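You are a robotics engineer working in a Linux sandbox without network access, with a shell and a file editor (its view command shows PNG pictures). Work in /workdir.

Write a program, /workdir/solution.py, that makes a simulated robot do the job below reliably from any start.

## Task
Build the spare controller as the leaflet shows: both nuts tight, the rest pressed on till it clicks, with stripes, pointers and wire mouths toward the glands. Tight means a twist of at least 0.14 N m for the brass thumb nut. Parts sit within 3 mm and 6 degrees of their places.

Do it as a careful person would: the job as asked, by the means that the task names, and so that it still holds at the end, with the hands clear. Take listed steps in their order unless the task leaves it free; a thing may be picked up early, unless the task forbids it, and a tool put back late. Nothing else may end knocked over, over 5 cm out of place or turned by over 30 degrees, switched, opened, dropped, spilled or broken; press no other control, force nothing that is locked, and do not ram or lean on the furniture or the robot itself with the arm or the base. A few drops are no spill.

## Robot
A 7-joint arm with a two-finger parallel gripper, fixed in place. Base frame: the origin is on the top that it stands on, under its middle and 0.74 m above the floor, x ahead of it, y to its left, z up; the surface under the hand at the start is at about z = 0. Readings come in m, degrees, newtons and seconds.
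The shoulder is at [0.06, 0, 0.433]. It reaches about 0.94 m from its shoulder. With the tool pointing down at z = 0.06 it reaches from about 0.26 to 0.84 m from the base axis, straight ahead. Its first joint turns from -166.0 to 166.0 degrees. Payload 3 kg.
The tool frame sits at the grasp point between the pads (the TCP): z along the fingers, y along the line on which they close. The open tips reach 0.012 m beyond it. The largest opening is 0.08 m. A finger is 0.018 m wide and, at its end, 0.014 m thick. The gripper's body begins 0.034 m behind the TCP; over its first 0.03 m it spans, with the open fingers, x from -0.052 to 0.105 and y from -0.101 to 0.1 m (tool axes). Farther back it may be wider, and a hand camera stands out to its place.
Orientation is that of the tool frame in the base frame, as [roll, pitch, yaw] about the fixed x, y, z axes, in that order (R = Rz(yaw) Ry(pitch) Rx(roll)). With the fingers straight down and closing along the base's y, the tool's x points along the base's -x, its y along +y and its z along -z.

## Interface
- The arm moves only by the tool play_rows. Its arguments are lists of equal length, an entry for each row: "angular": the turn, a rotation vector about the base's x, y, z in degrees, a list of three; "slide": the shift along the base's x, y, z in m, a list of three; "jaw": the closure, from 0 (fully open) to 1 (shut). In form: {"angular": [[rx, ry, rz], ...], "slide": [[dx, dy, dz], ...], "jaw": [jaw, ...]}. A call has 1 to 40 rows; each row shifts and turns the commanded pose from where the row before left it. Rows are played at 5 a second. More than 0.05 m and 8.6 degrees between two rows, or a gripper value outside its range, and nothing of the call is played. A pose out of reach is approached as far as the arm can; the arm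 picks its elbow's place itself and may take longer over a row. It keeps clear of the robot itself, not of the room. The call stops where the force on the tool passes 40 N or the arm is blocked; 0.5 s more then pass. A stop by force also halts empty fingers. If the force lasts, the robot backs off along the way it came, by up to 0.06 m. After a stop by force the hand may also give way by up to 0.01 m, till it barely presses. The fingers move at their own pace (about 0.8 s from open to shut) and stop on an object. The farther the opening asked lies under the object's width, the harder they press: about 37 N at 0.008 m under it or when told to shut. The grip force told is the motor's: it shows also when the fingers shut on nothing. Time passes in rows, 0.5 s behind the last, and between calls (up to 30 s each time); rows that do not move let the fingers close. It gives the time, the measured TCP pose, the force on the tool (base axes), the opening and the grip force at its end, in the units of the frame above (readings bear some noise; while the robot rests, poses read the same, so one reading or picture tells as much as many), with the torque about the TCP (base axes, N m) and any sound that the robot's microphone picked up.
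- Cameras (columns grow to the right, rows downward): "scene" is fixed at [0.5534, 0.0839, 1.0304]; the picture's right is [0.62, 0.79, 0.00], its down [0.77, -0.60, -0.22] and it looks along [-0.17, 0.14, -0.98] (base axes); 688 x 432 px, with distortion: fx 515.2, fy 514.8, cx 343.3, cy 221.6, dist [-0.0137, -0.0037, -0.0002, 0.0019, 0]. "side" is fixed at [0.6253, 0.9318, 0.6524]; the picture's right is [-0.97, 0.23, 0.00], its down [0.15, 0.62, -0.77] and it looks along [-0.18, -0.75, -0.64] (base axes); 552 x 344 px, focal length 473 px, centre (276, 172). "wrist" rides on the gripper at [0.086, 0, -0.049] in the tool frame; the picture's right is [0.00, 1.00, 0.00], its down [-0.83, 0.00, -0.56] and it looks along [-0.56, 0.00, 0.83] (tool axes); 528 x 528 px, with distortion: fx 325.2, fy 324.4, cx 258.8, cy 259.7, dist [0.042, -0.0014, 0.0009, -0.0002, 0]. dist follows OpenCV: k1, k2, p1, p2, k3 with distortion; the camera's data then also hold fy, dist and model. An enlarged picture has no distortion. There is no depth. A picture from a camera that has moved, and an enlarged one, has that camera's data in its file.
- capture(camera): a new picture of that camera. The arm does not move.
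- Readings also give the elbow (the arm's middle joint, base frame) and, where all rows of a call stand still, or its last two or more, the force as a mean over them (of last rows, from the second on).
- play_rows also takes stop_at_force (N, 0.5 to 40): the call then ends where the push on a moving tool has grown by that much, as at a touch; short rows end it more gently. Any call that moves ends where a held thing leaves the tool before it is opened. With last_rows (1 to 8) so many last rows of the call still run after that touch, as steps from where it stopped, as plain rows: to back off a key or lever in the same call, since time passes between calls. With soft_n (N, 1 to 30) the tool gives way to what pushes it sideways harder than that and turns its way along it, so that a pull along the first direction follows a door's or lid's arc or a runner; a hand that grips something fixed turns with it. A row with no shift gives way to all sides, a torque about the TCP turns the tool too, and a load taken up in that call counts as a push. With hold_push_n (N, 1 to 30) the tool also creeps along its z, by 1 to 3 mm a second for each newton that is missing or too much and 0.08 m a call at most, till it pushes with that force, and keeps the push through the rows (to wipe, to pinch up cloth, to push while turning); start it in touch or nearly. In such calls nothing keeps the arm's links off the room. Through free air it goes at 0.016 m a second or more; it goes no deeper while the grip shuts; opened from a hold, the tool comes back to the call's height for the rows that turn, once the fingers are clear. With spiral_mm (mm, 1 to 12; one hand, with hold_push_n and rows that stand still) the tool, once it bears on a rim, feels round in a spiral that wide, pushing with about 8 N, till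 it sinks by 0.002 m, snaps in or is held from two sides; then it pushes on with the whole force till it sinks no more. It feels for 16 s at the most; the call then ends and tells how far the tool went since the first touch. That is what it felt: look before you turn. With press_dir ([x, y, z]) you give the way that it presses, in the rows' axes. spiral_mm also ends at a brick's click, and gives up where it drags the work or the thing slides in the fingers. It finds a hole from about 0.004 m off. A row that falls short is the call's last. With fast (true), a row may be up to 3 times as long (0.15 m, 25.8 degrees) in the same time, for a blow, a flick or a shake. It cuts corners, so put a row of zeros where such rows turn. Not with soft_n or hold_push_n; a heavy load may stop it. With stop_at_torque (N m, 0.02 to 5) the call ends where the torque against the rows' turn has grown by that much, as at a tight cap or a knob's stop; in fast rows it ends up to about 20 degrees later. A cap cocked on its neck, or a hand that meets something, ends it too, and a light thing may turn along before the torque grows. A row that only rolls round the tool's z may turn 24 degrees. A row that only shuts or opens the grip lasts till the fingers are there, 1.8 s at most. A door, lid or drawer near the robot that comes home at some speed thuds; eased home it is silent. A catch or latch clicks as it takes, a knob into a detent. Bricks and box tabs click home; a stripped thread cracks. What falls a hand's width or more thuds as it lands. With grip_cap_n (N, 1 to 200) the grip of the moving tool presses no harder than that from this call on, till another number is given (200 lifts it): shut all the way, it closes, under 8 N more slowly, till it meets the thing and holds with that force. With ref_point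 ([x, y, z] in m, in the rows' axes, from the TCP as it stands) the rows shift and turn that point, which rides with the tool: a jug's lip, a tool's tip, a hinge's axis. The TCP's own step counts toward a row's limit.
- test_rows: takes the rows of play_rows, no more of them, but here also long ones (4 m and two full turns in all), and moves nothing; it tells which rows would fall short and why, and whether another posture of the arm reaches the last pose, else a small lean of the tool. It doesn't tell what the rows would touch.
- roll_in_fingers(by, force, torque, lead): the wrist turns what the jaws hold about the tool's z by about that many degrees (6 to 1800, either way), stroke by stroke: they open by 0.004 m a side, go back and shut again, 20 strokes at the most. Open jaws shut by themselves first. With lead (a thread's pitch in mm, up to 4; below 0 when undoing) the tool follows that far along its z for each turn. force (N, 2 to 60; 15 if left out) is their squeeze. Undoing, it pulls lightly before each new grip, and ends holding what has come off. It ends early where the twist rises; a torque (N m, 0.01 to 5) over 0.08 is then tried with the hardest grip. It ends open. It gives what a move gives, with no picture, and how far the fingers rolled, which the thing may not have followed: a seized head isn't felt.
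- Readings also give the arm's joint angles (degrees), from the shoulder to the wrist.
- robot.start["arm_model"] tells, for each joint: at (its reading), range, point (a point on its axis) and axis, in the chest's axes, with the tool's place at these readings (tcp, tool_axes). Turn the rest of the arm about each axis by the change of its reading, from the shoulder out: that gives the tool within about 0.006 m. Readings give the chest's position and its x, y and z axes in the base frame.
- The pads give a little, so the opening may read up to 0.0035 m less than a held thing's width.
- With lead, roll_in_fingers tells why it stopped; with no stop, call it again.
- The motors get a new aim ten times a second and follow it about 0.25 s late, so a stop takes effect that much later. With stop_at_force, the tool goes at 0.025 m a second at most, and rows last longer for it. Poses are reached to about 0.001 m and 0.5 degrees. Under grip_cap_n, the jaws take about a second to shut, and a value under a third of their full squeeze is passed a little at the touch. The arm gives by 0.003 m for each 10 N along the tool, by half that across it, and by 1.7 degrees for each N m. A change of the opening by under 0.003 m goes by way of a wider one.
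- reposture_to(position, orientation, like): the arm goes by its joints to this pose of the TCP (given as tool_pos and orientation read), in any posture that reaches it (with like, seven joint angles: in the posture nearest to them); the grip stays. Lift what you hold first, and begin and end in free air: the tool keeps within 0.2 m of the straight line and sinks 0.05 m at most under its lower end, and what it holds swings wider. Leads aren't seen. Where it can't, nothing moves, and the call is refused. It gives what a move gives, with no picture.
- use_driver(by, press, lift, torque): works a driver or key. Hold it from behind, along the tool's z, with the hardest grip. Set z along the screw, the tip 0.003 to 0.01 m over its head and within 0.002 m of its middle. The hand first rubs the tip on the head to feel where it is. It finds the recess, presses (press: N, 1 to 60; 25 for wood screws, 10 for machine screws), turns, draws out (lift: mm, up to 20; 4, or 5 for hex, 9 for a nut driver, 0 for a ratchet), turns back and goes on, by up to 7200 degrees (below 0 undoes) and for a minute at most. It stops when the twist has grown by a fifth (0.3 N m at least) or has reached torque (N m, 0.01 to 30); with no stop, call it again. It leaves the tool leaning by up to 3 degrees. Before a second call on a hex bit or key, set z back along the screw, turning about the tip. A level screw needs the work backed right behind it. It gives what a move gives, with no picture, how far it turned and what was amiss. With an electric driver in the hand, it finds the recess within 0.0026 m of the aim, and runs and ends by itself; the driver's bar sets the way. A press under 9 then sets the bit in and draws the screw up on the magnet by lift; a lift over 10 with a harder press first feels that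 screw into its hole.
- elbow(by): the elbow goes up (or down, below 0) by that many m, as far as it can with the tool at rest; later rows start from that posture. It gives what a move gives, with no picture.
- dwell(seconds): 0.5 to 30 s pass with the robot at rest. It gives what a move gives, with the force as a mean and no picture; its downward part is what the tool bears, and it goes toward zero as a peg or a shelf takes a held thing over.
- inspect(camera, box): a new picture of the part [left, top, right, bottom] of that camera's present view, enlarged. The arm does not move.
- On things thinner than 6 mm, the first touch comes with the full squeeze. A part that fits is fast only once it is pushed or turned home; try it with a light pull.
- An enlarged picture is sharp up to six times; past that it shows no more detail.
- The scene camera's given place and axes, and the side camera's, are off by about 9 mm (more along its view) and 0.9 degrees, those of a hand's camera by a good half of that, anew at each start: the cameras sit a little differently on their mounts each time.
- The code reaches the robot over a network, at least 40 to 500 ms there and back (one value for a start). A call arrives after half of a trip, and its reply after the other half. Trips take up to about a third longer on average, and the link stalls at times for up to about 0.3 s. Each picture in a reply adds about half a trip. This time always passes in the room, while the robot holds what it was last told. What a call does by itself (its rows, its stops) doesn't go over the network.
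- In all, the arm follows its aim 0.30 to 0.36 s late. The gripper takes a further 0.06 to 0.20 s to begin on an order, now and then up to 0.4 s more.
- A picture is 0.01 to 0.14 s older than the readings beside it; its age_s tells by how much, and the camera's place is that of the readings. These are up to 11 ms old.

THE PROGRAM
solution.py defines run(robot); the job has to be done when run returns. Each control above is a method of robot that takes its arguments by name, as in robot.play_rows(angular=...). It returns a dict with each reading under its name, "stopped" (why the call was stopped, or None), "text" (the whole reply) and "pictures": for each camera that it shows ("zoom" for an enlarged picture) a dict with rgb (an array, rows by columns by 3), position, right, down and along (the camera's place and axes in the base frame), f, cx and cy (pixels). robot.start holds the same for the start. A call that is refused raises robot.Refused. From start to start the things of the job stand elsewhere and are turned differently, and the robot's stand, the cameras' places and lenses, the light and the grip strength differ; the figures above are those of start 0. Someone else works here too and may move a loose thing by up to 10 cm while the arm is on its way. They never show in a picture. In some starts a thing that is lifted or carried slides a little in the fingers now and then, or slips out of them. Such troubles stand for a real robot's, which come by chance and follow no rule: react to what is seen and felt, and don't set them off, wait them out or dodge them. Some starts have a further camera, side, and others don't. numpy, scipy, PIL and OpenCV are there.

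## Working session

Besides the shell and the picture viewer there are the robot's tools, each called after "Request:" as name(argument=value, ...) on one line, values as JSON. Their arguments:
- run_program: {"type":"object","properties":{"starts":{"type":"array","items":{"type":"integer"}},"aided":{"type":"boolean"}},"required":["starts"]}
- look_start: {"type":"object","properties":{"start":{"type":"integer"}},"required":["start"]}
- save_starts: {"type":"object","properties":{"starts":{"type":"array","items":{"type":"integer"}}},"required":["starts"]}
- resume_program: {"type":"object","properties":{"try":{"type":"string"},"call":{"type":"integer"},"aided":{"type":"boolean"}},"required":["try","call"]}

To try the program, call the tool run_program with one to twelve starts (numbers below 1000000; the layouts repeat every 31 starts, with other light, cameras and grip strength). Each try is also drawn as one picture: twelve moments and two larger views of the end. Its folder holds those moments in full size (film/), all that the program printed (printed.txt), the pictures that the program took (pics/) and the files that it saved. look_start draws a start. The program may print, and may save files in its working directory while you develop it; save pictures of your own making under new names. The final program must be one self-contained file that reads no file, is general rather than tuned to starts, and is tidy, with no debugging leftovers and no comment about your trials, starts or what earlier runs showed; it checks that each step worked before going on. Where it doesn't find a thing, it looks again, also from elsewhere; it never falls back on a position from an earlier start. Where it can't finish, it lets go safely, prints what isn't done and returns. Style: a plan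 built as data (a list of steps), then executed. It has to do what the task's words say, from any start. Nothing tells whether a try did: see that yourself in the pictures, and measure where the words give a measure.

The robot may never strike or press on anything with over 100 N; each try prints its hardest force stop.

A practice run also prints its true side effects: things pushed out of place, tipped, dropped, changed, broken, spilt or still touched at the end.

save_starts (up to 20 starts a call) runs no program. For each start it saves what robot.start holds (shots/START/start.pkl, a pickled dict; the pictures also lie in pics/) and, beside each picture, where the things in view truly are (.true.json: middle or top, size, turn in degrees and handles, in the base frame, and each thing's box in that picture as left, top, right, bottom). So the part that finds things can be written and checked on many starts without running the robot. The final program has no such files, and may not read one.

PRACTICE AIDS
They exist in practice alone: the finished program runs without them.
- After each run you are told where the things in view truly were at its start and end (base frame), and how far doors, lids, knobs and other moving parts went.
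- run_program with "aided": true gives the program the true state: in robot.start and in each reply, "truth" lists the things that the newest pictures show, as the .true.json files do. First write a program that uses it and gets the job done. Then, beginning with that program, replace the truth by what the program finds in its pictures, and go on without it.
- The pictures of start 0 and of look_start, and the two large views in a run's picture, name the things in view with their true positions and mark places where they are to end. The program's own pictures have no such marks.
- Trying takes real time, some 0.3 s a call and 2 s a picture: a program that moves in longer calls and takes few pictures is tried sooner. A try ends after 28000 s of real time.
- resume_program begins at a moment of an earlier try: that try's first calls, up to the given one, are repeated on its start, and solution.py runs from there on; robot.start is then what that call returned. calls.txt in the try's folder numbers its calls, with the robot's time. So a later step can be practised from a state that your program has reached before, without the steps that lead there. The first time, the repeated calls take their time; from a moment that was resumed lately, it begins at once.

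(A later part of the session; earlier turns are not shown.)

```bash
cd /workdir; cat src/03_view.py src/04_world.py src/05_kinematics.py src/06_arm.py
```

```text
# ---------------------------------------------------------------- pictures and edge fitting

def camera_pose(picture):
    pose = shift(1000 * np.asarray(picture["position"]))
    axes = np.stack([picture[name] for name in ("right", "down", "along")], 1)
    pose[:3, :3] = Rotation.from_matrix(axes).as_matrix()
    return pose


class View:
    """One picture without distortion, taken from that tool pose by a camera on that mount."""

    def __init__(self, picture, tool, mount):
        self.rgb, self.focus = picture["rgb"], float(picture["f"])
        self.centre = np.array([picture["cx"], picture["cy"]], float)
        self.size = np.array(self.rgb.shape[1::-1])
        self.usable = np.full(self.rgb.shape[:2], 255, np.uint8)
        self.lens = np.array([[self.focus, 0, self.centre[0]], [0, self.focus, self.centre[1]], Z])
        if "dist" in picture:
            real = self.lens.copy()
            real[1, 1] = picture.get("fy", self.focus)
            self.rgb, self.usable = (cv2.undistort(image, real, np.asarray(picture["dist"], float), None, self.lens)
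                                     for image in (self.rgb, self.usable))
        self.usable = cv2.erode(self.usable // 255, np.ones((7, 7), np.uint8), borderValue=0)
        self.tool, self.pose = tool, tool @ mount
        self.paint_odds = self.range = None

    @property
    def eye(self):
        return self.pose[:3, 3]

    def project(self, points):
        seen = (points - self.eye) @ self.pose[:3, :3]
        return self.centre + self.focus * seen[..., :2] / np.maximum(seen[..., 2:], 1.0)

    def rays(self, pixels):
        pixels = (np.asarray(pixels, float) - self.centre) / self.focus
        return unit(np.concatenate([pixels, np.ones_like(pixels[..., :1])], -1) @ self.pose[:3, :3].T)

    def on_level(self, pixels, z):
        rays = self.rays(pixels)
        return self.eye + rays * (z - self.eye[2]) / np.minimum(rays[..., 2:], -1e-3)

    def read(self, image, points):
        """An image's values where the points appear; those beyond it get its border's."""
        columns, rows = np.moveaxis(np.clip(self.project(points) + 0.5, 0, self.size - 1).astype(int), -1, 0)
        return image[rows, columns]

    def shows(self, points):
        return self.read(self.usable, points) > 0

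    def covered(self, solids, pose, grown=0):
        """The pixels that these solids cover, and so many more around them."""
        mask = np.zeros_like(self.usable)
        for solid in solids:
            corners = apply(pose, solid.corners)
            if ((corners - self.eye) @ self.pose[:3, 2]).max() > 0:
                outline = np.clip(self.project(corners), -2e4, 2e4).round().astype(np.int32)
                cv2.fillConvexPoly(mask, cv2.convexHull(outline), 1)
        return cv2.dilate(mask, np.ones((2 * round(grown) + 1,) * 2, np.uint8)) > 0

    def scale(self, point):
        """Pixels for each mm at that point."""
        return self.focus / max((point - self.eye) @ self.pose[:3, 2], 1.0)

    def blurred(self, sigma):
        return self.blur_level(max(0, round(2 * np.log2(max(sigma, 0.1) / 0.7))))

    @functools.lru_cache(12)
    def blur_level(self, level):
        return cv2.GaussianBlur(self.rgb.astype(np.float32), (0, 0), 0.7 * 2 ** (level / 2))


def sample(image, pixels):
    """The image's values at a two-dimensional array of pixel places."""
    return cv2.remap(image, pixels.astype(np.float32), None, cv2.INTER_LINEAR, borderMode=cv2.BORDER_REPLICATE)


CONTRASTS = np.array([[0.58, 2, 0], [0.58, -2, 2], [0.58, 0, -2]])  # a change of hue counts more than a shadow


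class EdgeSearch:
    """The colour steps that a view shows beside the edges of a placed shape."""

    def __init__(self, view, shape, pose, reach, others=()):
        self.view = view
        points, tangents, across, shades = shape.edges_seen(apply(inverse(pose), view.eye))
        world = apply(pose, points)
        keep = view.shows(world)
        for other, place in others:
            back = inverse(place)
            keep &= ~other.hides(apply(back, world), apply(back, view.eye))
        self.points, world = points[keep], world[keep]
        self.across = across[keep] @ pose[:3, :3].T
        self.levels, self.strength = np.zeros((2, len(world), 1))
        if not len(world):
            return
        scale = view.scale(world.mean(0))
        step = max(reach / 12, 0.7 / scale)
        count = int(np.ceil(reach / step)) + 2
        steps = step * np.arange(-count, count + 1)
        line = world[:, None] + self.across[:, None] * steps[:, None]
        along = (tangents[keep] @ pose[:3, :3].T)[:, None] * max(0.3, 1.5 / scale)
        image = view.blurred(0.6 * step * scale)
        colours = sum(sample(image, view.project(line + k * along)) for k in (-1, 0, 1)) / 3
        rise = np.linalg.norm((colours[:, 2:] - colours[:, :-2]) @ CONTRASTS, axis=2)
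        contrast = (rise / (colours[:, 1:-1].mean(2) + 40))[:, 1:-1]
        before, here, after = rise[:, :-2], rise[:, 1:-1], rise[:, 2:]
        peak = (here > before) & (here >= after) & view.shows(line[:, 2:-2])
        peak &= (colours[:, 3:-1] - colours[:, 1:-3]).sum(2) * shades[keep, None] <= 0
        fraction = 0.5 * (before - after) / np.minimum(before - 2 * here + after, -1e-6)
        self.strength = peak * contrast ** 2 / (contrast ** 2 + 0.07 ** 2)
        self.strength *= np.sqrt(contrast / (contrast + 0.3))
        self.levels = (world * self.across).sum(1)[:, None] + steps[2:-2] + step * fraction * peak

    def match(self, world, width):
        """For each sample at its present place: the way to the best step, and its weight."""
        misses = self.levels - (world * self.across).sum(1)[:, None]
        weights = self.strength / (1 + (misses / width) ** 2) ** 2
        best = np.arange(len(world)), weights.argmax(1)
        return misses[best], weights[best]

    def slopes(self, world, origin):
        """How the samples move across their edges under a twist about the origin."""
        return np.c_[self.across, np.radians(np.cross(world - origin, self.across))]


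def fit_edges(shape, pose, views, reaches, spread=(5, 5, 5, 20, 20, 20), axes=None, others=()):
    """Refine a pose on the views' edges, within the spread (along the axes) of the guess.

    Each view may be shifted a little against the rest. Returns the pose and each edge sample's support."""
    axes = np.kron(np.eye(2), np.eye(3) if axes is None else axes)
    prior = axes @ np.diag(np.asarray(spread, float) ** -2) @ axes.T
    guess, supports, offsets = pose, [], np.zeros((len(views), 3))
    for reach in reaches:
        searches = [EdgeSearch(view, shape, shift(by) @ pose, reach, others) for view, by in zip(views, offsets)]
        for width in reach * np.array([0.8, 0.6, 0.45, 0.35, 0.3]):
            stiffness = np.repeat([0.03 * len(search.points) / width ** 2 + 10 for search in searches], 3)
            normal = np.diag(np.r_[np.zeros(6), stiffness])
            normal[:6, :6] = prior
            pull, supports = np.r_[prior @ twist_between(pose, guess), -stiffness * offsets.ravel()], []
            for search, by, own in zip(searches, offsets, np.eye(len(views))):
                world = apply(pose, search.points) + by
                misses, weights = search.match(world, width)
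                slopes = np.c_[search.slopes(world, pose[:3, 3]), np.kron(own, search.across)]
                normal += slopes.T * weights @ slopes / width ** 2
                pull += slopes.T @ (weights * misses) / width ** 2
                supports.append(weights)
            step = np.linalg.solve(normal, pull)
            pose, offsets = nudged(pose, step[:6]), offsets + step[6:].reshape(-1, 3)
    return pose, np.concatenate([[0.0], *supports])


def fit_mount(shape, pose, views, mount, nominal, reaches, spread):
    """Refine the hand camera's mount together with the pose of a thing that all views show."""
    prior, guess, support = np.diag(np.r_[spread, [8] * 3, [1] * 3].astype(float) ** -2), pose, 0.0
    for reach in reaches:
        searches = [EdgeSearch(view, shape, pose, reach) for view in views]
        for width in reach * np.array([0.8, 0.6, 0.45, 0.35, 0.3]):
            normal, supports = prior.copy(), []
            pull = prior @ np.r_[twist_between(pose, guess), twist_between(mount, nominal)]
            for search in searches:
                view = search.view
                world = apply(view.pose @ inverse(view.tool @ mount) @ pose, search.points)
                misses, weights = search.match(world, width)
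                slopes = np.c_[search.slopes(world, pose[:3, 3]),
                               -search.slopes(world, view.eye) @ np.kron(np.eye(2), view.tool[:3, :3])]
                normal += slopes.T * weights @ slopes / width ** 2
                pull += slopes.T @ (weights * misses) / width ** 2
                supports.append(weights)
            step = np.linalg.solve(normal, pull)
            pose, mount = nudged(pose, step[:6]), nudged(mount, step[6:])
        support = np.concatenate(supports).mean()
        for view in views:
            view.pose = view.tool @ mount
    return pose, mount, support


# ---------------------------------------------------------------- the hand and the room

TIP = 12.3  # how far the fingers reach beyond the TCP
SIDEWAYS = np.eye(4)[:, [1, 2, 0, 3]]  # draws an outline in y and z along x
FINGER = Shape([block(0, 7, 18, 14, -6, TIP, "any"),
                Solid([(0, -36), (26, -36), (26, -23), (14, -6), (0, -6)], -10.5, 10.5, "any", SIDEWAYS)], 4)
PALM = Shape([block(0, 0, 48, 202, -50, -34, "any"), block(0, 0, 64, 204, -110, -46, "any"),
              block(-42, 0, 24, 30, -86, -48, "any"), post(0, 0, 110, -240, -110, "any", 8),
              Solid([(60, -72), (98, -47), (115, -70), (80, -100), (30, -100)][::-1], -25, 25, "any", FRONT)], 14)


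def hull_points(shape):
    return np.r_[shape.corners, shape.edges.points, shape.skin(1.3 * shape.spacing).points]


FINGER_POINTS, PALM_POINTS = hull_points(FINGER), hull_points(PALM)


def finger_points(opening):
    one = FINGER_POINTS + Y * opening / 2
    return np.r_[one, one * (1, -1, 1)]


def carried(poses, points):
    """The points under each pose of a batch."""
    poses = np.asarray(poses, np.float32)
    return (poses[..., :3, :] @ np.float32(np.c_[points, np.ones(len(points))].T)).swapaxes(-1, -2)


def hand_points(opening):
    return np.r_[PALM_POINTS, finger_points(opening)]


class Terrain:
    """The heights of placed solids over the table, in cells of 1 mm."""

    CORNER, CELLS = (-400, -1100), (2200, 1550)

    def __init__(self, placed, ground=0):
        self.heights = np.zeros(self.CELLS, np.int16)  # in tenths of a mm
        outlines = [apply(pose, solid.corners) for solids, pose in placed for solid in solids]
        for corners in sorted(outlines, key=lambda corners: corners[:, 2].max()):
            hull = cv2.convexHull(np.round(16 * (corners[:, :2] - self.CORNER)).astype(np.int32))
            cv2.fillConvexPoly(self.heights, hull, 10 * float(corners[:, 2].max()), shift=4)
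        np.maximum(self.heights, 10 * np.int16(ground), out=self.heights)

    def under(self, points, margin):
        """The least heights at these places that keep that margin from everything."""
        columns, rows = (np.clip(points[..., k] - (self.CORNER[k] - 0.5), 0, self.CELLS[1 - k] - 1).astype(np.int32) for k in (0, 1))
        if not rows.size:
            return np.zeros(rows.shape)
        top, left = max(0, rows.min() - margin), max(0, columns.min() - margin)
        window = self.heights[top:rows.max() + margin + 1, left:columns.max() + margin + 1]
        form = cv2.getStructuringElement(cv2.MORPH_ELLIPSE if margin < 7 else cv2.MORPH_RECT, (2 * margin + 1,) * 2)
        heights = cv2.dilate(window, form).take((rows - top) * window.shape[1] + columns - left) * np.float32(0.1)
        return heights + np.where((heights > 0) | (margin >= 7), np.float32(margin), np.float32(0.8))

    def depth(self, points, margin):
        """How deep each set of points comes within that margin of anything; 0 if it stays clear."""
        return np.maximum(0, (self.under(points, margin) - points[..., 2]).max(-1))

    def sunk(self, poses, points, margin):
        """That depth for the same points under each pose of a batch."""
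        return np.concatenate([self.depth(carried(some, points), margin) for some in np.array_split(poses, 1 + len(poses) // 200)])


# ---------------------------------------------------------------- kinematics

def pose_of(reading):
    pose = shift(1000 * np.asarray(reading["tool_pos"]))
    pose[:3, :3] = Rotation.from_euler("xyz", reading["orientation"], degrees=True).as_matrix()
    return pose


def pointing_down(camera_side, tilt=0.0):
    """The tool with its camera toward that heading and raised by the tilt."""
    return turn(Z * camera_side) @ turn(X * 180) @ turn(Y * tilt)


class Kinematics:
    """The arm's joints and tool poses, for whole batches at a time."""

    SPARE = 6  # kept from the ends of each joint's range

    def __init__(self, start):
        model, chest = start["arm_model"], 1000 * np.asarray(start["chest position"])
        self.rest = np.asarray(model["at"], float)
        self.low, self.high = np.asarray(model["range"], float).T + [[self.SPARE], [-self.SPARE]]
        self.points = np.c_[1000 * np.asarray(model["point"]) + chest, np.ones(7)]
        self.axes = np.c_[unit(np.asarray(model["axis"], float)), np.zeros(7)]
        self.screws = np.zeros((7, 4, 4))  # how each joint's turn begins to move what lies beyond it
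        for screw, point, axis in zip(self.screws, self.points[:, :3], self.axes[:, :3]):
            screw[:3] = np.c_[np.cross(np.eye(3), axis), np.cross(point, axis)]
        self.tool = shift(1000 * np.asarray(model["tcp"]) + chest)
        self.tool[:3, :3] = Rotation.from_matrix(np.transpose(model["tool_axes"])).as_matrix()

    def forward(self, joints):
        """The tool's poses, and a point on and the way of each joint's axis."""
        by = np.radians(joints - self.rest)[..., None, None]
        chain = np.eye(4) + np.sin(by) * self.screws + (1 - np.cos(by)) * (self.screws @ self.screws)
        for joint in range(1, 7):
            chain[:, joint] = chain[:, joint - 1] @ chain[:, joint]
        lines = chain @ np.stack([self.points, self.axes], 2)
        return chain[:, -1] @ self.tool, lines[..., :3, 0], lines[..., :3, 1]

    def follow(self, goals, joints, rounds=25):
        """Joints for the goals, found from those given, and whether each goal is reached."""
        goals, joints = np.asarray(goals), np.array(joints, float)
        upright = np.array([0, 0, 0.05, 0, 0.015, 0, 0])
        for _ in range(rounds):
            tools, points, axes = self.forward(joints)
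            turns = Rotation.from_matrix(goals[:, :3, :3] @ tools[:, :3, :3].transpose(0, 2, 1))
            errors = np.c_[goals[:, :3, 3] - tools[:, :3, 3], 5 * turns.as_rotvec(degrees=True)]
            slopes = np.concatenate([np.radians(np.cross(axes, tools[:, None, :3, 3] - points)), 5 * axes], 2)
            excess = joints - np.clip(joints, self.low, self.high)
            stiffness = upright ** 2 + 4.0 * (excess != 0) + 1e-3 + 2e-5 * (errors ** 2).sum(1, keepdims=True)
            normal = slopes @ slopes.transpose(0, 2, 1) + stiffness[:, None] * np.eye(7)
            pull = slopes @ errors[..., None] - (upright ** 2 * joints + 4.0 * excess)[..., None]
            step = np.linalg.solve(normal, pull)[..., 0]
            joints += step * np.minimum(1, 25 / np.abs(step).max(1, keepdims=True, initial=1e-9))
            if np.abs(step).max(initial=0) < 0.05:
                break
        return joints, (np.linalg.norm(errors, axis=1) < 1.0) & (np.abs(excess).max(1) < 2)

    def solve(self, goals):
        """A plain posture for each goal, and its strain (infinite if out of reach)."""
        goals = np.asarray(goals)
        bearing = heading(goals[:, :3, 3].T)
        seeds = np.tile([0.0, 35, 0, 115, 0, 30, 0], (len(goals), 1))
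        middle = (self.low[6] + self.high[6]) / 2
        seeds[:, 0] = bearing
        seeds[:, 6] = (bearing - heading(goals[:, :3, 0].T) - middle) % 360 - 180 + middle
        joints, reached = self.follow(goals, seeds)
        room = np.minimum(joints - self.low, self.high - joints)
        strain = np.maximum(0, 1 - room / 12).sum(1) + np.abs(joints[:, 2]) / 20 + np.abs(joints[:, 4]) / 90
        return joints, np.where(reached & (np.abs(joints[:, 2]) < 40), strain, np.inf)


# ---------------------------------------------------------------- moving

class Trouble(Exception):
    """Something went otherwise than planned; place is where to look for the thing concerned."""

    def __init__(self, what, place=None):
        super().__init__(what)
        self.place = place


class Unreachable(Trouble):
    """The hand can't be brought to a pose."""


class Arm:
    """The robot's controls, in mm and poses. Its load is the Hold on what it carries, if anything."""

    TUCKED = np.array([0, -17, 0, 152, 0, 45, 0])  # a posture high over the middle of the table
    TUCKS = np.array([0, 1, 1, 1, 1, 1, 0])
    STILL = np.zeros((1, 6))

    def __init__(self, robot):
        self.robot, self.kinematics, self.load, self.clicked = robot, Kinematics(robot.start), None, False
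        self.note(robot.start)
        self.aim, self.jaw, self.lens = self.pose, 0.0, robot.start["pictures"]["wrist"]
        self.mount = inverse(self.pose) @ camera_pose(self.lens)

    def note(self, reply):
        """Take in a reply's readings; tell why the call was stopped, if it was."""
        self.pose, self.joints = pose_of(reply), np.asarray(reply["joint angles"], float)
        self.opening, self.force = 1000 * reply["gripper_width"], np.asarray(reply["contact_force"], float)
        self.stopped = reply["stopped"] or ("out of reach" if "out of reach" in reply["text"] else "")
        for sound in re.findall("snap|click|pop", " ".join(re.findall("heard.*", reply["text"]))):
            self.clicked = sound != "pop"
        if self.stopped:
            self.aim = self.pose
        if self.load and self.opening < 3:
            kind, self.load = self.load.kind, None
            raise Trouble(f"the {kind.name} has slipped out of the fingers")
        return self.stopped

    def play(self, twists, **options):
        """Play rows; tell whether they ran to their end."""
        twists = np.asarray(twists, float)
        for rows in np.array_split(twists, np.ceil(len(twists) / 40)):
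            self.aim = functools.reduce(nudged, rows, self.aim)
            if self.note(self.robot.play_rows(angular=rows[:, 3:].tolist(), slide=(rows[:, :3] / 1000).tolist(),
                                              jaw=[self.jaw] * len(rows), **options)):
                return False
        return True

    def glide(self, *goals, step=47.0, bend=8.3, rest=0, **options):
        """Move straight through the goals, by that many mm and degrees a row at most, then rest some rows."""
        twists = []
        for start, goal in zip((self.aim, *goals), goals):
            distance, turned = gap(start, goal)
            count = int(np.ceil(max(distance / step, turned / bend, 1)))
            twists += [twist_between(start, goal) / count] * count
        return self.play(np.r_[twists, self.STILL.repeat(rest, 0)], **options)

    def rise(self, by, **options):
        return self.glide(shift(0, 0, by) @ self.aim, **options)

    def settle(self, goal):
        """Make up for what the hand falls beside a goal nearby; later moves keep that allowance."""
        for _ in range(2):
            error = twist_between(self.pose, goal)
            if np.linalg.norm(error[:2]) < 0.8 and abs(error[2]) < 1.5 and np.linalg.norm(error[3:]) < 0.7:
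                break
            if not self.glide(nudged(self.aim, 0.6 * error), step=10, bend=3, rest=1):
                raise Trouble("the hand can't get to its place")
        self.aim = nudged(self.pose, twist_between(self.pose, goal) * min(1, 1.5 / (gap(self.pose, goal)[0] + 1e-6)))

    def feel(self, goal, force, step):
        """Move to a goal or until something is touched; tell how far above the goal the hand ends."""
        self.glide(goal, step=step, bend=2, rest=1, stop_at_force=force)
        return self.pose[2, 3] - goal[2, 3]

    def relax(self):
        """Take the pressure off what the hand bears on."""
        for _ in range(3):
            if np.linalg.norm(self.force) > 3:
                self.glide(shift(self.force / 3.2) @ self.aim, step=3, rest=2)

    def grip(self, opening, force=200):
        self.jaw = float(np.clip(1 - opening / 80, 0, 1))
        self.play(self.STILL, grip_cap_n=force)

    def points(self):
        """Points all over the hand and its load."""
        load = [apply(self.load.pose, self.load.kind.shape.edges.points[::6])] if self.load else []
        return np.concatenate([hand_points(self.opening), *load])

    def in_view(self):
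        """The fingers and the load, placed in the tool's frame."""
        fingers = [(FINGER, turn(Z * side) @ shift(0, self.opening / 2, 0)) for side in (0, 180)]
        return fingers + ([(self.load.kind.shape, self.load.pose)] if self.load else [])

    def plain_posture(self):
        """The plain posture for the hand's present pose, or the present one if there is none like it."""
        (joints,), (strain,) = self.kinematics.solve([self.pose])
        return joints if strain < np.inf and abs(joints[6] - self.joints[6]) < 150 else self.joints

    def sweep(self, corners):
        """The tool's poses, about a row apart, along a path through these postures."""
        legs = [np.linspace(a, b, 2 + int(np.abs(b - a).max() / 0.7))[1:] for a, b in zip(corners, corners[1:])]
        poses = self.kinematics.forward(np.concatenate([[corners[0]], *legs]))[0]
        turns = Rotation.from_matrix(poses[1:, :3, :3] @ poses[:-1, :3, :3].transpose(0, 2, 1)).magnitude()
        rows = np.maximum(np.linalg.norm(np.diff(poses[:, :3, 3], axis=0), axis=1) / 36, np.degrees(turns) / 6.8)
        return poses[np.r_[False, np.diff(np.floor(np.r_[0, np.cumsum(rows)])) > 0]]

    def route(self, goal, terrain):
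        """The clearest way to a goal, from the direct one to the one with the arm tucked up at both ends."""
        ends, points, routes = (self.plain_posture(), self.kinematics.solve([goal])[0][0]), self.points(), []
        for shares in sorted(itertools.product((0, 0.08, 0.2, 0.45, 0.7, 1), repeat=2), key=sum):
            over = [end + share * self.TUCKS * (self.TUCKED - end) for end, share in zip(ends, shares)]
            poses = np.r_[[self.pose], self.sweep([ends[0], *over, ends[1]]), [goal]]
            depths = terrain.sunk(poses, points, 10)
            routes.append((depths[1:].sum() + sum(shares), poses[1:], depths))
            if not depths[1:].any():
                break
        _, poses, depths = min(routes, key=lambda route: route[0])
        if depths.max() > max(depths[0], depths[-1]) + 40:
            raise Unreachable("the hand has no clear way")
        return poses

    def straighten(self, terrain):
        """Go back to the plain posture where the arm has drifted from it and the hand has room to sway."""
        joints = self.plain_posture()
        if np.abs(joints - self.joints).max() > 25 or self.stopped:
            depths = terrain.sunk(np.r_[[self.pose], self.sweep([self.joints, joints])], self.points(), 10)
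            if depths.max() < depths[0] + 8:
                angles = Rotation.from_matrix(self.aim[:3, :3]).as_euler("xyz", degrees=True)
                with contextlib.suppress(self.robot.Refused):
                    self.note(self.robot.reposture_to(position=(self.aim[:3, 3] / 1000).tolist(),
                                                      orientation=angles.tolist(), like=joints.tolist()))

    def travel(self, goal, terrain, slack):
        """Go through free air to a goal, or to within that many mm of it."""
        for _ in range(3):
            self.glide(*self.route(goal, terrain), rest=2)
            if "force" in self.stopped:
                raise Trouble("the hand met something on its way")
            self.straighten(terrain)
            if np.less(gap(self.pose, goal), (slack, slack / 2)).all():
                return
        raise Unreachable("the arm can't get there")
```

```bash
cd /workdir; cat src/07_colour.py
```

```text
# ---------------------------------------------------------------- colours and the search for poses

# How each paint looks beside the table's wood, in logarithms of (red / green, green / blue, lightness):
# the two ends of its range, its spread in hue and in lightness, and its share of a picture.
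PAINTS = {
    "wood": ((0.025, 0.045, 0.1), (-0.03, -0.06, -0.3), 0.022, 0.2, 0.6),
    "paper": ((-0.03, -0.04, 0.1), (-0.06, -0.08, 0.1), 0.02, 0.3, 0.06),
    "pale": ((-0.14, -0.12, 0.2), (-0.125, -0.125, -0.2), 0.02, 0.2, 0.12),
    "grey": ((-0.09, -0.18, 0.1), (-0.085, -0.16, -0.15), 0.02, 0.2, 0.04),
    "black": ((-0.09, -0.15, -0.9), (-0.08, -0.15, -0.45), 0.03, 0.15, 0.01),
    "white": ((-0.085, -0.14, 0.4), (-0.085, -0.14, 0.8), 0.03, 0.2, 0.005),
    "steel": ((-0.09, -0.14, 0.4), (-0.02, -0.04, -0.05), 0.04, 0.25, 0.005),
    "blue": ((-0.45, -0.42, -0.55), (-0.19, -0.26, -0.25), 0.04, 0.4, 0.03),
    "green": ((-0.62, 0.19, 0.0), (-0.28, 0.0, 0.0), 0.04, 0.45, 0.005),
    "yellow": ((0.02, 1.0, 0.2), (-0.03, 0.4, 0.2), 0.05, 0.45, 0.003),
    "brass": ((0.14, 0.5, 0.0), (0.1, 0.22, 0.0), 0.04, 0.45, 0.003),
    "orange": ((0.43, 0.53, 0.0), (0.27, 0.1, 0.0), 0.04, 0.45, 0.003),
}
CHANNEL = {paint: channel for channel, paint in enumerate([*PAINTS, "not wood", "any", "shown"])}
TONE_LOW, TONE_STEP, TONE_COUNTS = np.array([-0.9, -0.7, -1.6]), np.array([0.01, 0.0125, 0.1]), (160, 180, 30)
ODDS = 50  # log odds are kept as whole numbers, that many to the unit


def tones(rgb):
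    red, green, blue = np.moveaxis(np.log(rgb + np.float32(4)), -1, 0)
    return np.stack([red - green, green - blue, (red + green + blue) / 3], -1)


def wood_hue(views):
    """The commonest warm hue in these views."""
    hues = np.concatenate([tones(view.blurred(2))[view.usable > 0][::7, :2] for view in views])
    warm = hues[hues.sum(1) > np.percentile(hues.sum(1), 55)]
    hue = np.median(warm, 0)
    for _ in range(5):
        hue = hues[np.linalg.norm(hues - hue, axis=1) < 0.05].mean(0)
    return hue


@functools.cache
def odds_table():
    """For each step of tone, the log odds of each channel."""
    table = np.zeros((*TONE_COUNTS, len(CHANNEL)), np.int8)
    for sheet, red in zip(table, range(TONE_COUNTS[0])):
        tone, densities = np.dstack([np.full(TONE_COUNTS[1:], red), *np.indices(TONE_COUNTS[1:])]) * TONE_STEP + TONE_LOW, []
        for one, other, hue_spread, light_spread, _ in PAINTS.values():
            spread = np.array([hue_spread, hue_spread, light_spread])
            off, span = (tone - one) / spread, np.subtract(other, one) / spread
            off -= np.clip(off @ span / (span @ span), 0, 1)[..., None] * span
            volume = 15.7 * spread.prod() * (1 + np.linalg.norm(span) / 2.5)
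            densities.append((1 + (off ** 2).sum(2) / 12) ** -7.5 / volume)
        overall = np.dstack(densities) @ [paint[-1] for paint in PAINTS.values()] + 0.02
        odds = np.minimum(np.log(np.dstack(densities) / overall[..., None] + 0.1), 2.3)
        sheet[:] = np.round(ODDS * np.dstack([odds, np.minimum(-0.7 - odds[..., 0], 1.2), 0 * overall, overall > 0]))
    return table


def judge_paints(view, wood, scale):
    """Give each pixel the log odds of each paint; scale is the pixels for each mm of what is looked at."""
    image = view.blurred(0.7)
    tone = tones(image)
    on_board = (tone[..., 0] < wood[0] - 0.17) & (tone[..., 1] < wood[1] - 0.21)  # which is darker than the wood
    coarse = cv2.resize(40 * (tone[..., 2] + np.float32(0.6) * on_board), None, fx=0.25 / scale, fy=0.25 / scale, interpolation=cv2.INTER_AREA)
    around = cv2.medianBlur(np.pad(coarse.astype(np.uint8), 8, "reflect"), 17)[8:-8, 8:-8].astype(np.float32)
    tone[..., 2] -= cv2.resize(around, tuple(view.size)) / 40
    steps = np.clip((tone - np.r_[wood, 0] - TONE_LOW) / TONE_STEP + 0.5, 0, np.subtract(TONE_COUNTS, 1)).astype(int)
    odds = odds_table()[steps[..., 0], steps[..., 1], steps[..., 2]]
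    glare = (image > 247).any(2)
    odds[glare, :len(PAINTS)] = np.maximum(odds[glare, :len(PAINTS)], 0)
    odds[glare, CHANNEL["black"]], odds[glare, CHANNEL["not wood"]] = -ODDS, 0
    odds[view.usable == 0] = 0
    view.paint_odds, view.range = odds, view.focus / scale


def paint_scores(skin, poses, views, others=()):
    """How well the views' colours bear out a shape at each pose, for each of its samples.

    What the others (placed shapes) hide from a view doesn't count."""
    poses = np.asarray(poses)
    scores = np.zeros((len(poses), len(skin.points)), np.float32)
    points = np.float32(np.c_[skin.points, np.ones(len(skin.points))].T)
    for view in views:
        eyes = np.einsum("nji,nj->ni", poses[:, :3, :3], view.eye - poses[:, :3, 3])
        facing = np.maximum(0, np.float32(unit(eyes - skin.points.mean(0))) @ skin.normals.T)
        for (shape, place), n in itertools.product(others, range(len(poses))):
            back, front = inverse(place), np.flatnonzero(facing[n])
            lifted = apply(back @ poses[n], skin.points[front] + 0.2 * skin.normals[front])
            facing[n, front] *= ~shape.hides(lifted, apply(back, view.eye))
        cameras = np.float32(view.lens @ (inverse(view.pose) @ poses)[:, :3]).transpose(1, 0, 2)
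        across, down, depth = (cameras.reshape(-1, 4) @ points).reshape(3, len(poses), -1)
        near = 1 / np.maximum(depth, 1)
        columns, rows = (np.clip(one * near + 0.5, 0, int(most) - 1).astype(np.int32) for one, most in zip((across, down), view.size))
        odds = view.paint_odds.take((rows * int(view.size[0]) + columns) * len(CHANNEL) + skin.channels)
        scores += facing * np.minimum(np.float32(view.range) * near, 1.3) ** 2 * odds
    return scores * (skin.area / ODDS / max(1, len(views)))


@functools.cache
def painted_skin(shape, count):
    """About that many samples on a shape's faces, each with its paint's channel."""
    area = len(shape.skin(3.0).points) * 9.0 / count
    skin = shape.skin(float(np.sqrt(area)))
    return SimpleNamespace(points=skin.points.astype(np.float32), normals=skin.normals.astype(np.float32),
                           channels=np.int32([CHANNEL[paint] for paint in skin.paints]), area=area)


def likeness(shape, pose, views, others=()):
    """For each paint of a placed shape, its mean log odds over what the views show of it."""
    skin, others = painted_skin(shape, 3000), [(shape, pose), *others]
    plain = SimpleNamespace(**{**vars(skin), "channels": np.full_like(skin.channels, CHANNEL["shown"])})
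    scores, shown = (np.bincount(skin.channels, paint_scores(one, [pose], views, others)[0], len(CHANNEL)) for one in (skin, plain))
    return dict(zip(CHANNEL, scores / (shown + 10)))


def jiggled(poses, middle, twists):
    """Each pose shifted, and turned about the shape's middle, by its twist."""
    moved = poses.copy()
    moved[:, :3, :3] = Rotation.from_rotvec(twists[:, 3:], degrees=True).as_matrix() @ poses[:, :3, :3]
    moved[:, :3, 3] += twists[:, :3] + (poses[:, :3, :3] - moved[:, :3, :3]) @ middle
    return moved


def climb(shape, poses, views, spread, keep, count=400, rounds=10, tries=12):
    """Move the best of these poses to where the colours bear them out most; best first."""
    skin, chance = painted_skin(shape, count), np.random.default_rng(0)
    scores = paint_scores(skin, poses, views).sum(1)
    for kept, size in zip(np.geomspace(*keep, rounds).round().astype(int), np.geomspace(1, 0.2, rounds)):
        best = np.argsort(-scores)[:kept]
        poses, scores = poses[best], scores[best]
        twists = chance.normal(size=(len(poses), tries, 6)) * spread * size
        twists[:, 0] = 0
        moved = jiggled(poses.repeat(tries, 0), shape.middle, twists.reshape(-1, 6))
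        results = paint_scores(skin, moved, views).sum(1).reshape(-1, tries)
        poses, scores = moved[results.argmax(1) + tries * np.arange(len(poses))], results.max(1)
    best = np.argsort(-scores)
    return poses[best], scores[best]


def peaks(views, paint, middle, reach, levels, width, least):
    """Places within reach of the middle where the views agree on a patch of that paint; best first."""
    step = width / 4
    corner, cells = np.asarray(middle[:2]) - reach, int(2 * reach / step) + 1
    sums = np.zeros((len(levels), cells, cells, 2), np.float32)
    for view in views:
        box = (2 * round(0.35 * width * view.focus / view.range) + 1,) * 2
        odds = cv2.blur(cv2.blur(np.maximum(view.paint_odds[..., CHANNEL[paint]] / np.float32(ODDS), -1), box), box)
        image = np.dstack([odds * view.usable, view.usable]).astype(np.float32)
        for total, level in zip(sums, levels):
            grid = view.lens @ view.pose[:3, :3].T @ np.c_[X * step, Y * step, np.r_[corner, level] - view.eye]
            total += cv2.warpPerspective(image, grid, (cells, cells), flags=cv2.INTER_LINEAR | cv2.WARP_INVERSE_MAP)
    strengths = (sums[..., 0] - 0.5) / (sums[..., 1] + 0.5)
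    strength = cv2.GaussianBlur(strengths.max(0), (0, 0), 0.7)
    rows, columns = np.nonzero((strength == cv2.dilate(strength, np.ones((7, 7)))) & (strength > least))
    found = [(strength[r, c], np.r_[corner + (c * step, r * step), levels[strengths[:, r, c].argmax()]])
             for r, c in zip(rows, columns)]
    return sorted(found, key=lambda peak: -peak[0])


@functools.cache
def with_surround(kind):
    """A flat thing's shape on a patch of bare table."""
    shape = kind.shape
    patches = [oblong(*shape.middle[:2], *(shape.high - shape.low)[:2] + wider) for wider in (24, 0)]
    return Shape(shape.solids + [mark(patches[0], 0.1, "wood"), mark(patches[1], 0.12, "any")])


LEVEL = np.array([1, 1, 0, 0, 0, 1])  # the ways in which a thing can move on the table


def find_flat(kind, views, places):
    """The best pose, flat on the table near one of these places, and its edges' support."""
    shape, middle, guesses, fits = with_surround(kind), kind.centre * (1, 1, 0), [], []
    for place in places:
        showing = sorted((view for view in views if view.shows(place)), key=lambda view: -view.scale(place))[:6]
        poses = np.array([flat(*place[:2], yaw) @ shift(-middle) for yaw in range(0, 360, 15)])
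        poses, scores = climb(shape, poses, showing, 14 * LEVEL, (12, 1), 700)
        guesses.append((scores[0], poses[0], showing))
    for _, guess, showing in sorted(guesses, key=lambda guess: -guess[0]):
        if len(fits) < 4 and all(gap(guess, pose)[0] > 30 for pose, _ in fits):
            ways = []
            for pose in (guess, guess @ shift(middle) @ turn(Z * 180) @ shift(-middle)):
                pose = climb(shape, pose[None], showing, 5 * LEVEL, (1, 1), 2500, 8, 20)[0][0]
                pose, support = fit_edges(kind.shape, pose, showing, (5, 3, 2, 1.5), 5 * LEVEL + 1e-3)
                paints = likeness(kind.shape, pose, showing)
                ways.append((sum(paints.values()) + 10 * support.mean(), pose, support.mean() * (paints[kind.paint] > 0)))
            fits.append(max(ways, key=lambda way: way[0])[1:])
    return max(fits, key=lambda fit: fit[1], default=(None, 0.0))


def find_loose(kind, views, places):
    """As find_flat, but the board may also lie aslant on other things."""
    fits = [find_flat(kind, views, places)]
    for place in places[:2] if kind is BOARD and fits[0][1] < 0.3 else ():
        showing = sorted((view for view in views if view.shows(place)), key=lambda view: -view.scale(place))[:4]
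        poses = np.array([flat(*place[:2], yaw, z) for yaw in range(0, 360, 15) for z in (8, 24)])
        poses = climb(kind.shape, poses, showing, np.array([12, 12, 5, 5, 5, 10]), (36, 4), 900, 18)[0]
        for pose in distinct(kind, poses, 2):
            for way in (pose, pose @ turn(Z * 180)):
                way = climb(kind.shape, way[None], showing, np.full(6, 2.5), (1, 1), 3000, 10, 20)[0][0]
                way, support = fit_edges(kind.shape, way, showing, (6, 4, 3, 2, 1.5), (5, 5, 5, 5, 5, 5))
                fits.append((way, 0.85 * support.mean() * (likeness(kind.shape, way, showing)[kind.paint] > 0)))
    return max(fits, key=lambda fit: fit[1])


def find_leaflet(views, case):
    """The pose of the leaflet that stands behind the case."""
    around = [mark(oblong(0, 20, 480, 100), 0.1, "wood"), mark(oblong(0, 40, 422, 80), 0.12, "any")]
    poses = np.array([case @ flat(x, y, yaw) for x in range(-100, 161, 40) for y in range(110, 221, 15) for yaw in (-8, 0, 8)])
    pose = climb(Shape(LEAFLET.shape.solids + around), poses, views, np.array([8, 8, 0, 0, 0, 2]), (12, 2), 2500)[0][0]
    fits = [fit_edges(LEAFLET.shape, pose @ shift(x, 0, 0), views, (10, 6, 3), 10 * LEVEL + 1e-3) for x in (-28, -14, 0, 14, 28)]
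    return max(fits, key=lambda fit: fit[1].mean())[0]


def calibrate(pose, views, nominal):
    """The case's pose and the camera's mount that make these views of the case agree."""
    corners, spread = CASE_BLOCK.corners, np.array([5, 5, 5, 0, 0, 1])
    seen = [apply(climb(CASE_BLOCK, pose[None], [view], spread, (1, 1), 5000, 16, 24)[0][0], corners) for view in views]
    wanted = [(view.project(points), view.shows(points) / view.scale(pose[:3, 3])) for view, points in zip(views, seen)]

    def misses(twists):
        for view in views:
            view.pose = view.tool @ nudged(nominal, twists[6:])
        points = apply(nudged(pose, twists[:6] * LEVEL), corners)
        errors = [(view.project(points) - pixels) * weights[:, None] for view, (pixels, weights) in zip(views, wanted)]
        return np.r_[np.ravel(errors), twists / np.r_[[20] * 6, 2, 2, 2, 0.2, 0.2, 0.2]]

    twists = least_squares(misses, np.zeros(12), loss="soft_l1").x
    misses(twists)
    pose, mount = nudged(pose, twists[:6] * LEVEL), nudged(nominal, twists[6:])
    return fit_mount(CASE.shape, pose, views, mount, nominal, (2.2, 1.8, 1.4, 1, 0.7), 10 * LEVEL + 1e-3)


CUBE_TURNS = np.array([turn(rotvec) for rotvec in Rotation.create_group("O").as_rotvec(degrees=True)])
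ROUND_TURNS = np.array([turn(X * flip) @ turn(Z * spin) for flip in (0, 180) for spin in range(0, 360, 5)])
FACE_TURNS = np.array([turn(Z * yaw) @ cube for yaw in range(0, 90, 15) for cube in CUBE_TURNS])
ANY_TURNS = np.array([turn(rotvec) for rotvec in Rotation.random(500, 0).as_rotvec(degrees=True)])


def unlikeness(kind, a, b):
    """The least angle between two poses of a part, allowing for its symmetry."""
    if not kind.alike:
        return angle(a[:3, 2], b[:3, 2])
    return min(gap(a @ turn(Z * spin), b)[1] for spin in range(0, 360, kind.alike))


def distinct(kind, poses, count, apart=25):
    chosen = []
    for pose in poses:
        if len(chosen) < count and all(unlikeness(kind, pose, other) > apart for other in chosen):
            chosen.append(pose)
    return chosen


def guess_part(kind, views, place, ground):
    """Poses near a place that the colours bear out, resting on the ground or any way up, and the best score."""
    shape, spread = kind.shape, np.array([2.5, 2.5, 2.5, 14, 14, 14])
    resting = shift(place) @ FACE_TURNS @ shift(-kind.centre)
    resting[:, 2, 3] += ground - carried(resting, shape.corners)[..., 2].min(1)
    resting, scores = climb(shape, resting, views, spread * LEVEL, (70, 12), 300, 9, 8)
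    free = np.r_[resting, shift(place) @ ANY_TURNS @ shift(-kind.centre)]
    free, more = climb(shape, free, views, spread, (80, 6), 300, 14, 10)
    return distinct(kind, resting, 3), distinct(kind, free, 2), max(scores[0], more[0])


def settled(kind, pose):
    """The pose set exactly on a face or flank if it nearly lies so, and the ways it may then still move."""
    up = pose[2, :3]
    rests = [Z, -Z, unit(up * (1, 1, 0))] if kind.is_round else [*np.eye(3), *-np.eye(3)]
    rest = max(rests, key=lambda rest: rest @ up)
    if angle(rest, up) > 7:
        return None, None
    by = unit(np.cross(pose[:3, :3] @ rest, Z)) * angle(rest, up)
    rolls = kind.is_round and rest[2] == 0
    return jiggled(pose[None], kind.centre, np.r_[0, 0, 0, by][None])[0], (1, 1, 1, 10 if rolls else 1e-3, 1e-3, 10)


def judge_part(kind, views, pose, others, ground):
    """A part's pose refined on its edges, with how well it fits."""
    shape = kind.shape
    fits = [(*fit_edges(shape, pose, views, (2, 1.3, 0.9), (2, 2, 2, 10, 10, 10), others=others), 1.0)]
    rest, spread = settled(kind, fits[0][0])
    if rest is not None and abs(apply(rest, shape.corners)[:, 2].min() - ground) < 2.5:
        axes = turn(Z * heading(rest[:3, 2]))[:3, :3]
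        fits.append((*fit_edges(shape, rest, views, (1.3, 0.9), spread, axes, others), 1.3))
    pose, support, trust = max(fits, key=lambda fit: fit[1].mean() * fit[2])
    trust *= 0.6 if apply(pose, shape.corners)[:, 2].min() < ground - 3 else 1
    colour = paint_scores(painted_skin(shape, 5000), [pose], views, [(shape, pose), *others]).sum()
    worth = colour * np.sqrt(max(0.0, (support - 0.12).sum()) * shape.spacing / len(views) * trust)
    return SimpleNamespace(kind=kind, pose=pose, support=support.mean(), colour=colour, worth=worth)


def find_part(kinds, views, place, others, ground):
    """The best fits of parts of these kinds near a place; best first."""
    guesses, fits = {kind: guess_part(kind, views, place, ground) for kind in kinds}, []
    for kind, (resting, free, score) in guesses.items():
        if score > max(0, 0.8 * max(guess[2] for guess in guesses.values())):
            first = [judge_part(kind, views, pose, others, ground) for pose in distinct(kind, resting + free, 5, 8)]
            best = max(first, key=lambda fit: fit.worth).pose
            turned = best @ shift(kind.centre) @ (ROUND_TURNS if kind.is_round else CUBE_TURNS) @ shift(-kind.centre)
            jitter = np.array([0.3, 0.3, 0.3, 1, 1, 1]) * (1 if kind.is_round else 3)
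            turned = climb(kind.shape, turned, views, jitter, (24, 12), 2500, 3, 6)[0]
            fits += first + [judge_part(kind, views, pose, others, ground)
                             for pose in distinct(kind, [best, *turned], 4, 12)[1:]]
    for best in sorted(fits, key=lambda fit: -fit.worth)[:1]:
        longer = [(kind, (kind.size[0] - best.kind.size[0]) / 2) for kind in kinds if kind.size[1:] == best.kind.size[1:]]
        fits += [judge_part(kind, views, best.pose @ shift(side * by, 0, 0), others, ground)
                 for kind, by in longer if by for side in (-1, 1)]
    return sorted(fits, key=lambda fit: -fit.worth)


def find_stripe(pose, view):
    """A capacitor's pose spun to where a view shows the stripe on its top, if it shows it plainly."""
    spins = np.arange(0, 360, 2)
    rings = np.array([ring(Z * 33.9, diameter, len(spins)) for diameter in (19.4, 20.2, 21)])
    light = np.log(sample(view.blurred(0.7), view.project(apply(pose, rings))).mean(2).min(0) + 4)
    light = np.clip(light - np.median(light), 0, 0.4)
    window = (np.abs(spins - 180) < 26) - 0.5 * (np.abs(spins - 180) < 52)
    contrasts = np.array([np.roll(window, k - len(spins) // 2) @ light for k in range(len(spins))]) / 13
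    best = (contrasts - 0.015 * np.sin(np.radians(spins))).argmax()
    return pose @ turn(Z * (spins[best] + 90)) if contrasts[best] > 0.06 else pose


def fit_seated(kind, seat, views, others):
    """A thing's pose in or just over a seat, spun as its marks show, and whether it is plainly seen there."""
    def refined(pose, reaches):
        pose, support = fit_edges(kind.shape, pose, views, reaches, (2, 2, 3, 3, 3, 5), others=others)
        return pose, support.mean()

    pose = max((refined(seat @ shift(0, 0, z), (3, 2)) for z in (0, 4.5)), key=lambda fit: fit[1])[0]
    spins = np.array([pose @ turn(Z * spin) for spin in range(0, kind.alike or 1, 10 if kind.is_round else 180)])
    scores = paint_scores(painted_skin(kind.shape, 5000), spins, views, others).sum(1)
    fits = [refined(spins[best], (2, 1.3, 0.9)) for best in sorted({0, scores.argmax()})]
    pose, support = fits[-1] if fits[-1][1] > 1.02 * fits[0][1] else fits[0]
    return pose, support > 0.23 and likeness(kind.shape, pose, views, others)[kind.paint] > 0.3


def fit_hold(kind, guesses, view, fingers):
    """A held thing's pose in the tool's frame, found from these guesses, and its edges' support."""
    shape, fits = kind.shape, []
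    moved = climb(shape, guesses.repeat(4, 0), [view], np.array([4, 0, 4, 0, 8, 0]), (24, 6), 2500)[0]
    for guess in [*distinct(kind, moved, 3, 10), *guesses]:
        axes = np.c_[np.cross(Y, guess[:3, 2]), Y, guess[:3, 2]]
        spread = (3, 0.2, 3, 0.3, 6, 2 if kind.is_round and kind.alike else 0.3)
        fits.append(fit_edges(shape, guess, [view], (2.5, 1.6, 1.0, 0.6), spread, axes, fingers))
    pose, support = max(fits, key=lambda fit: (fit[1] - 0.15).sum())
    return pose, support.mean()
```

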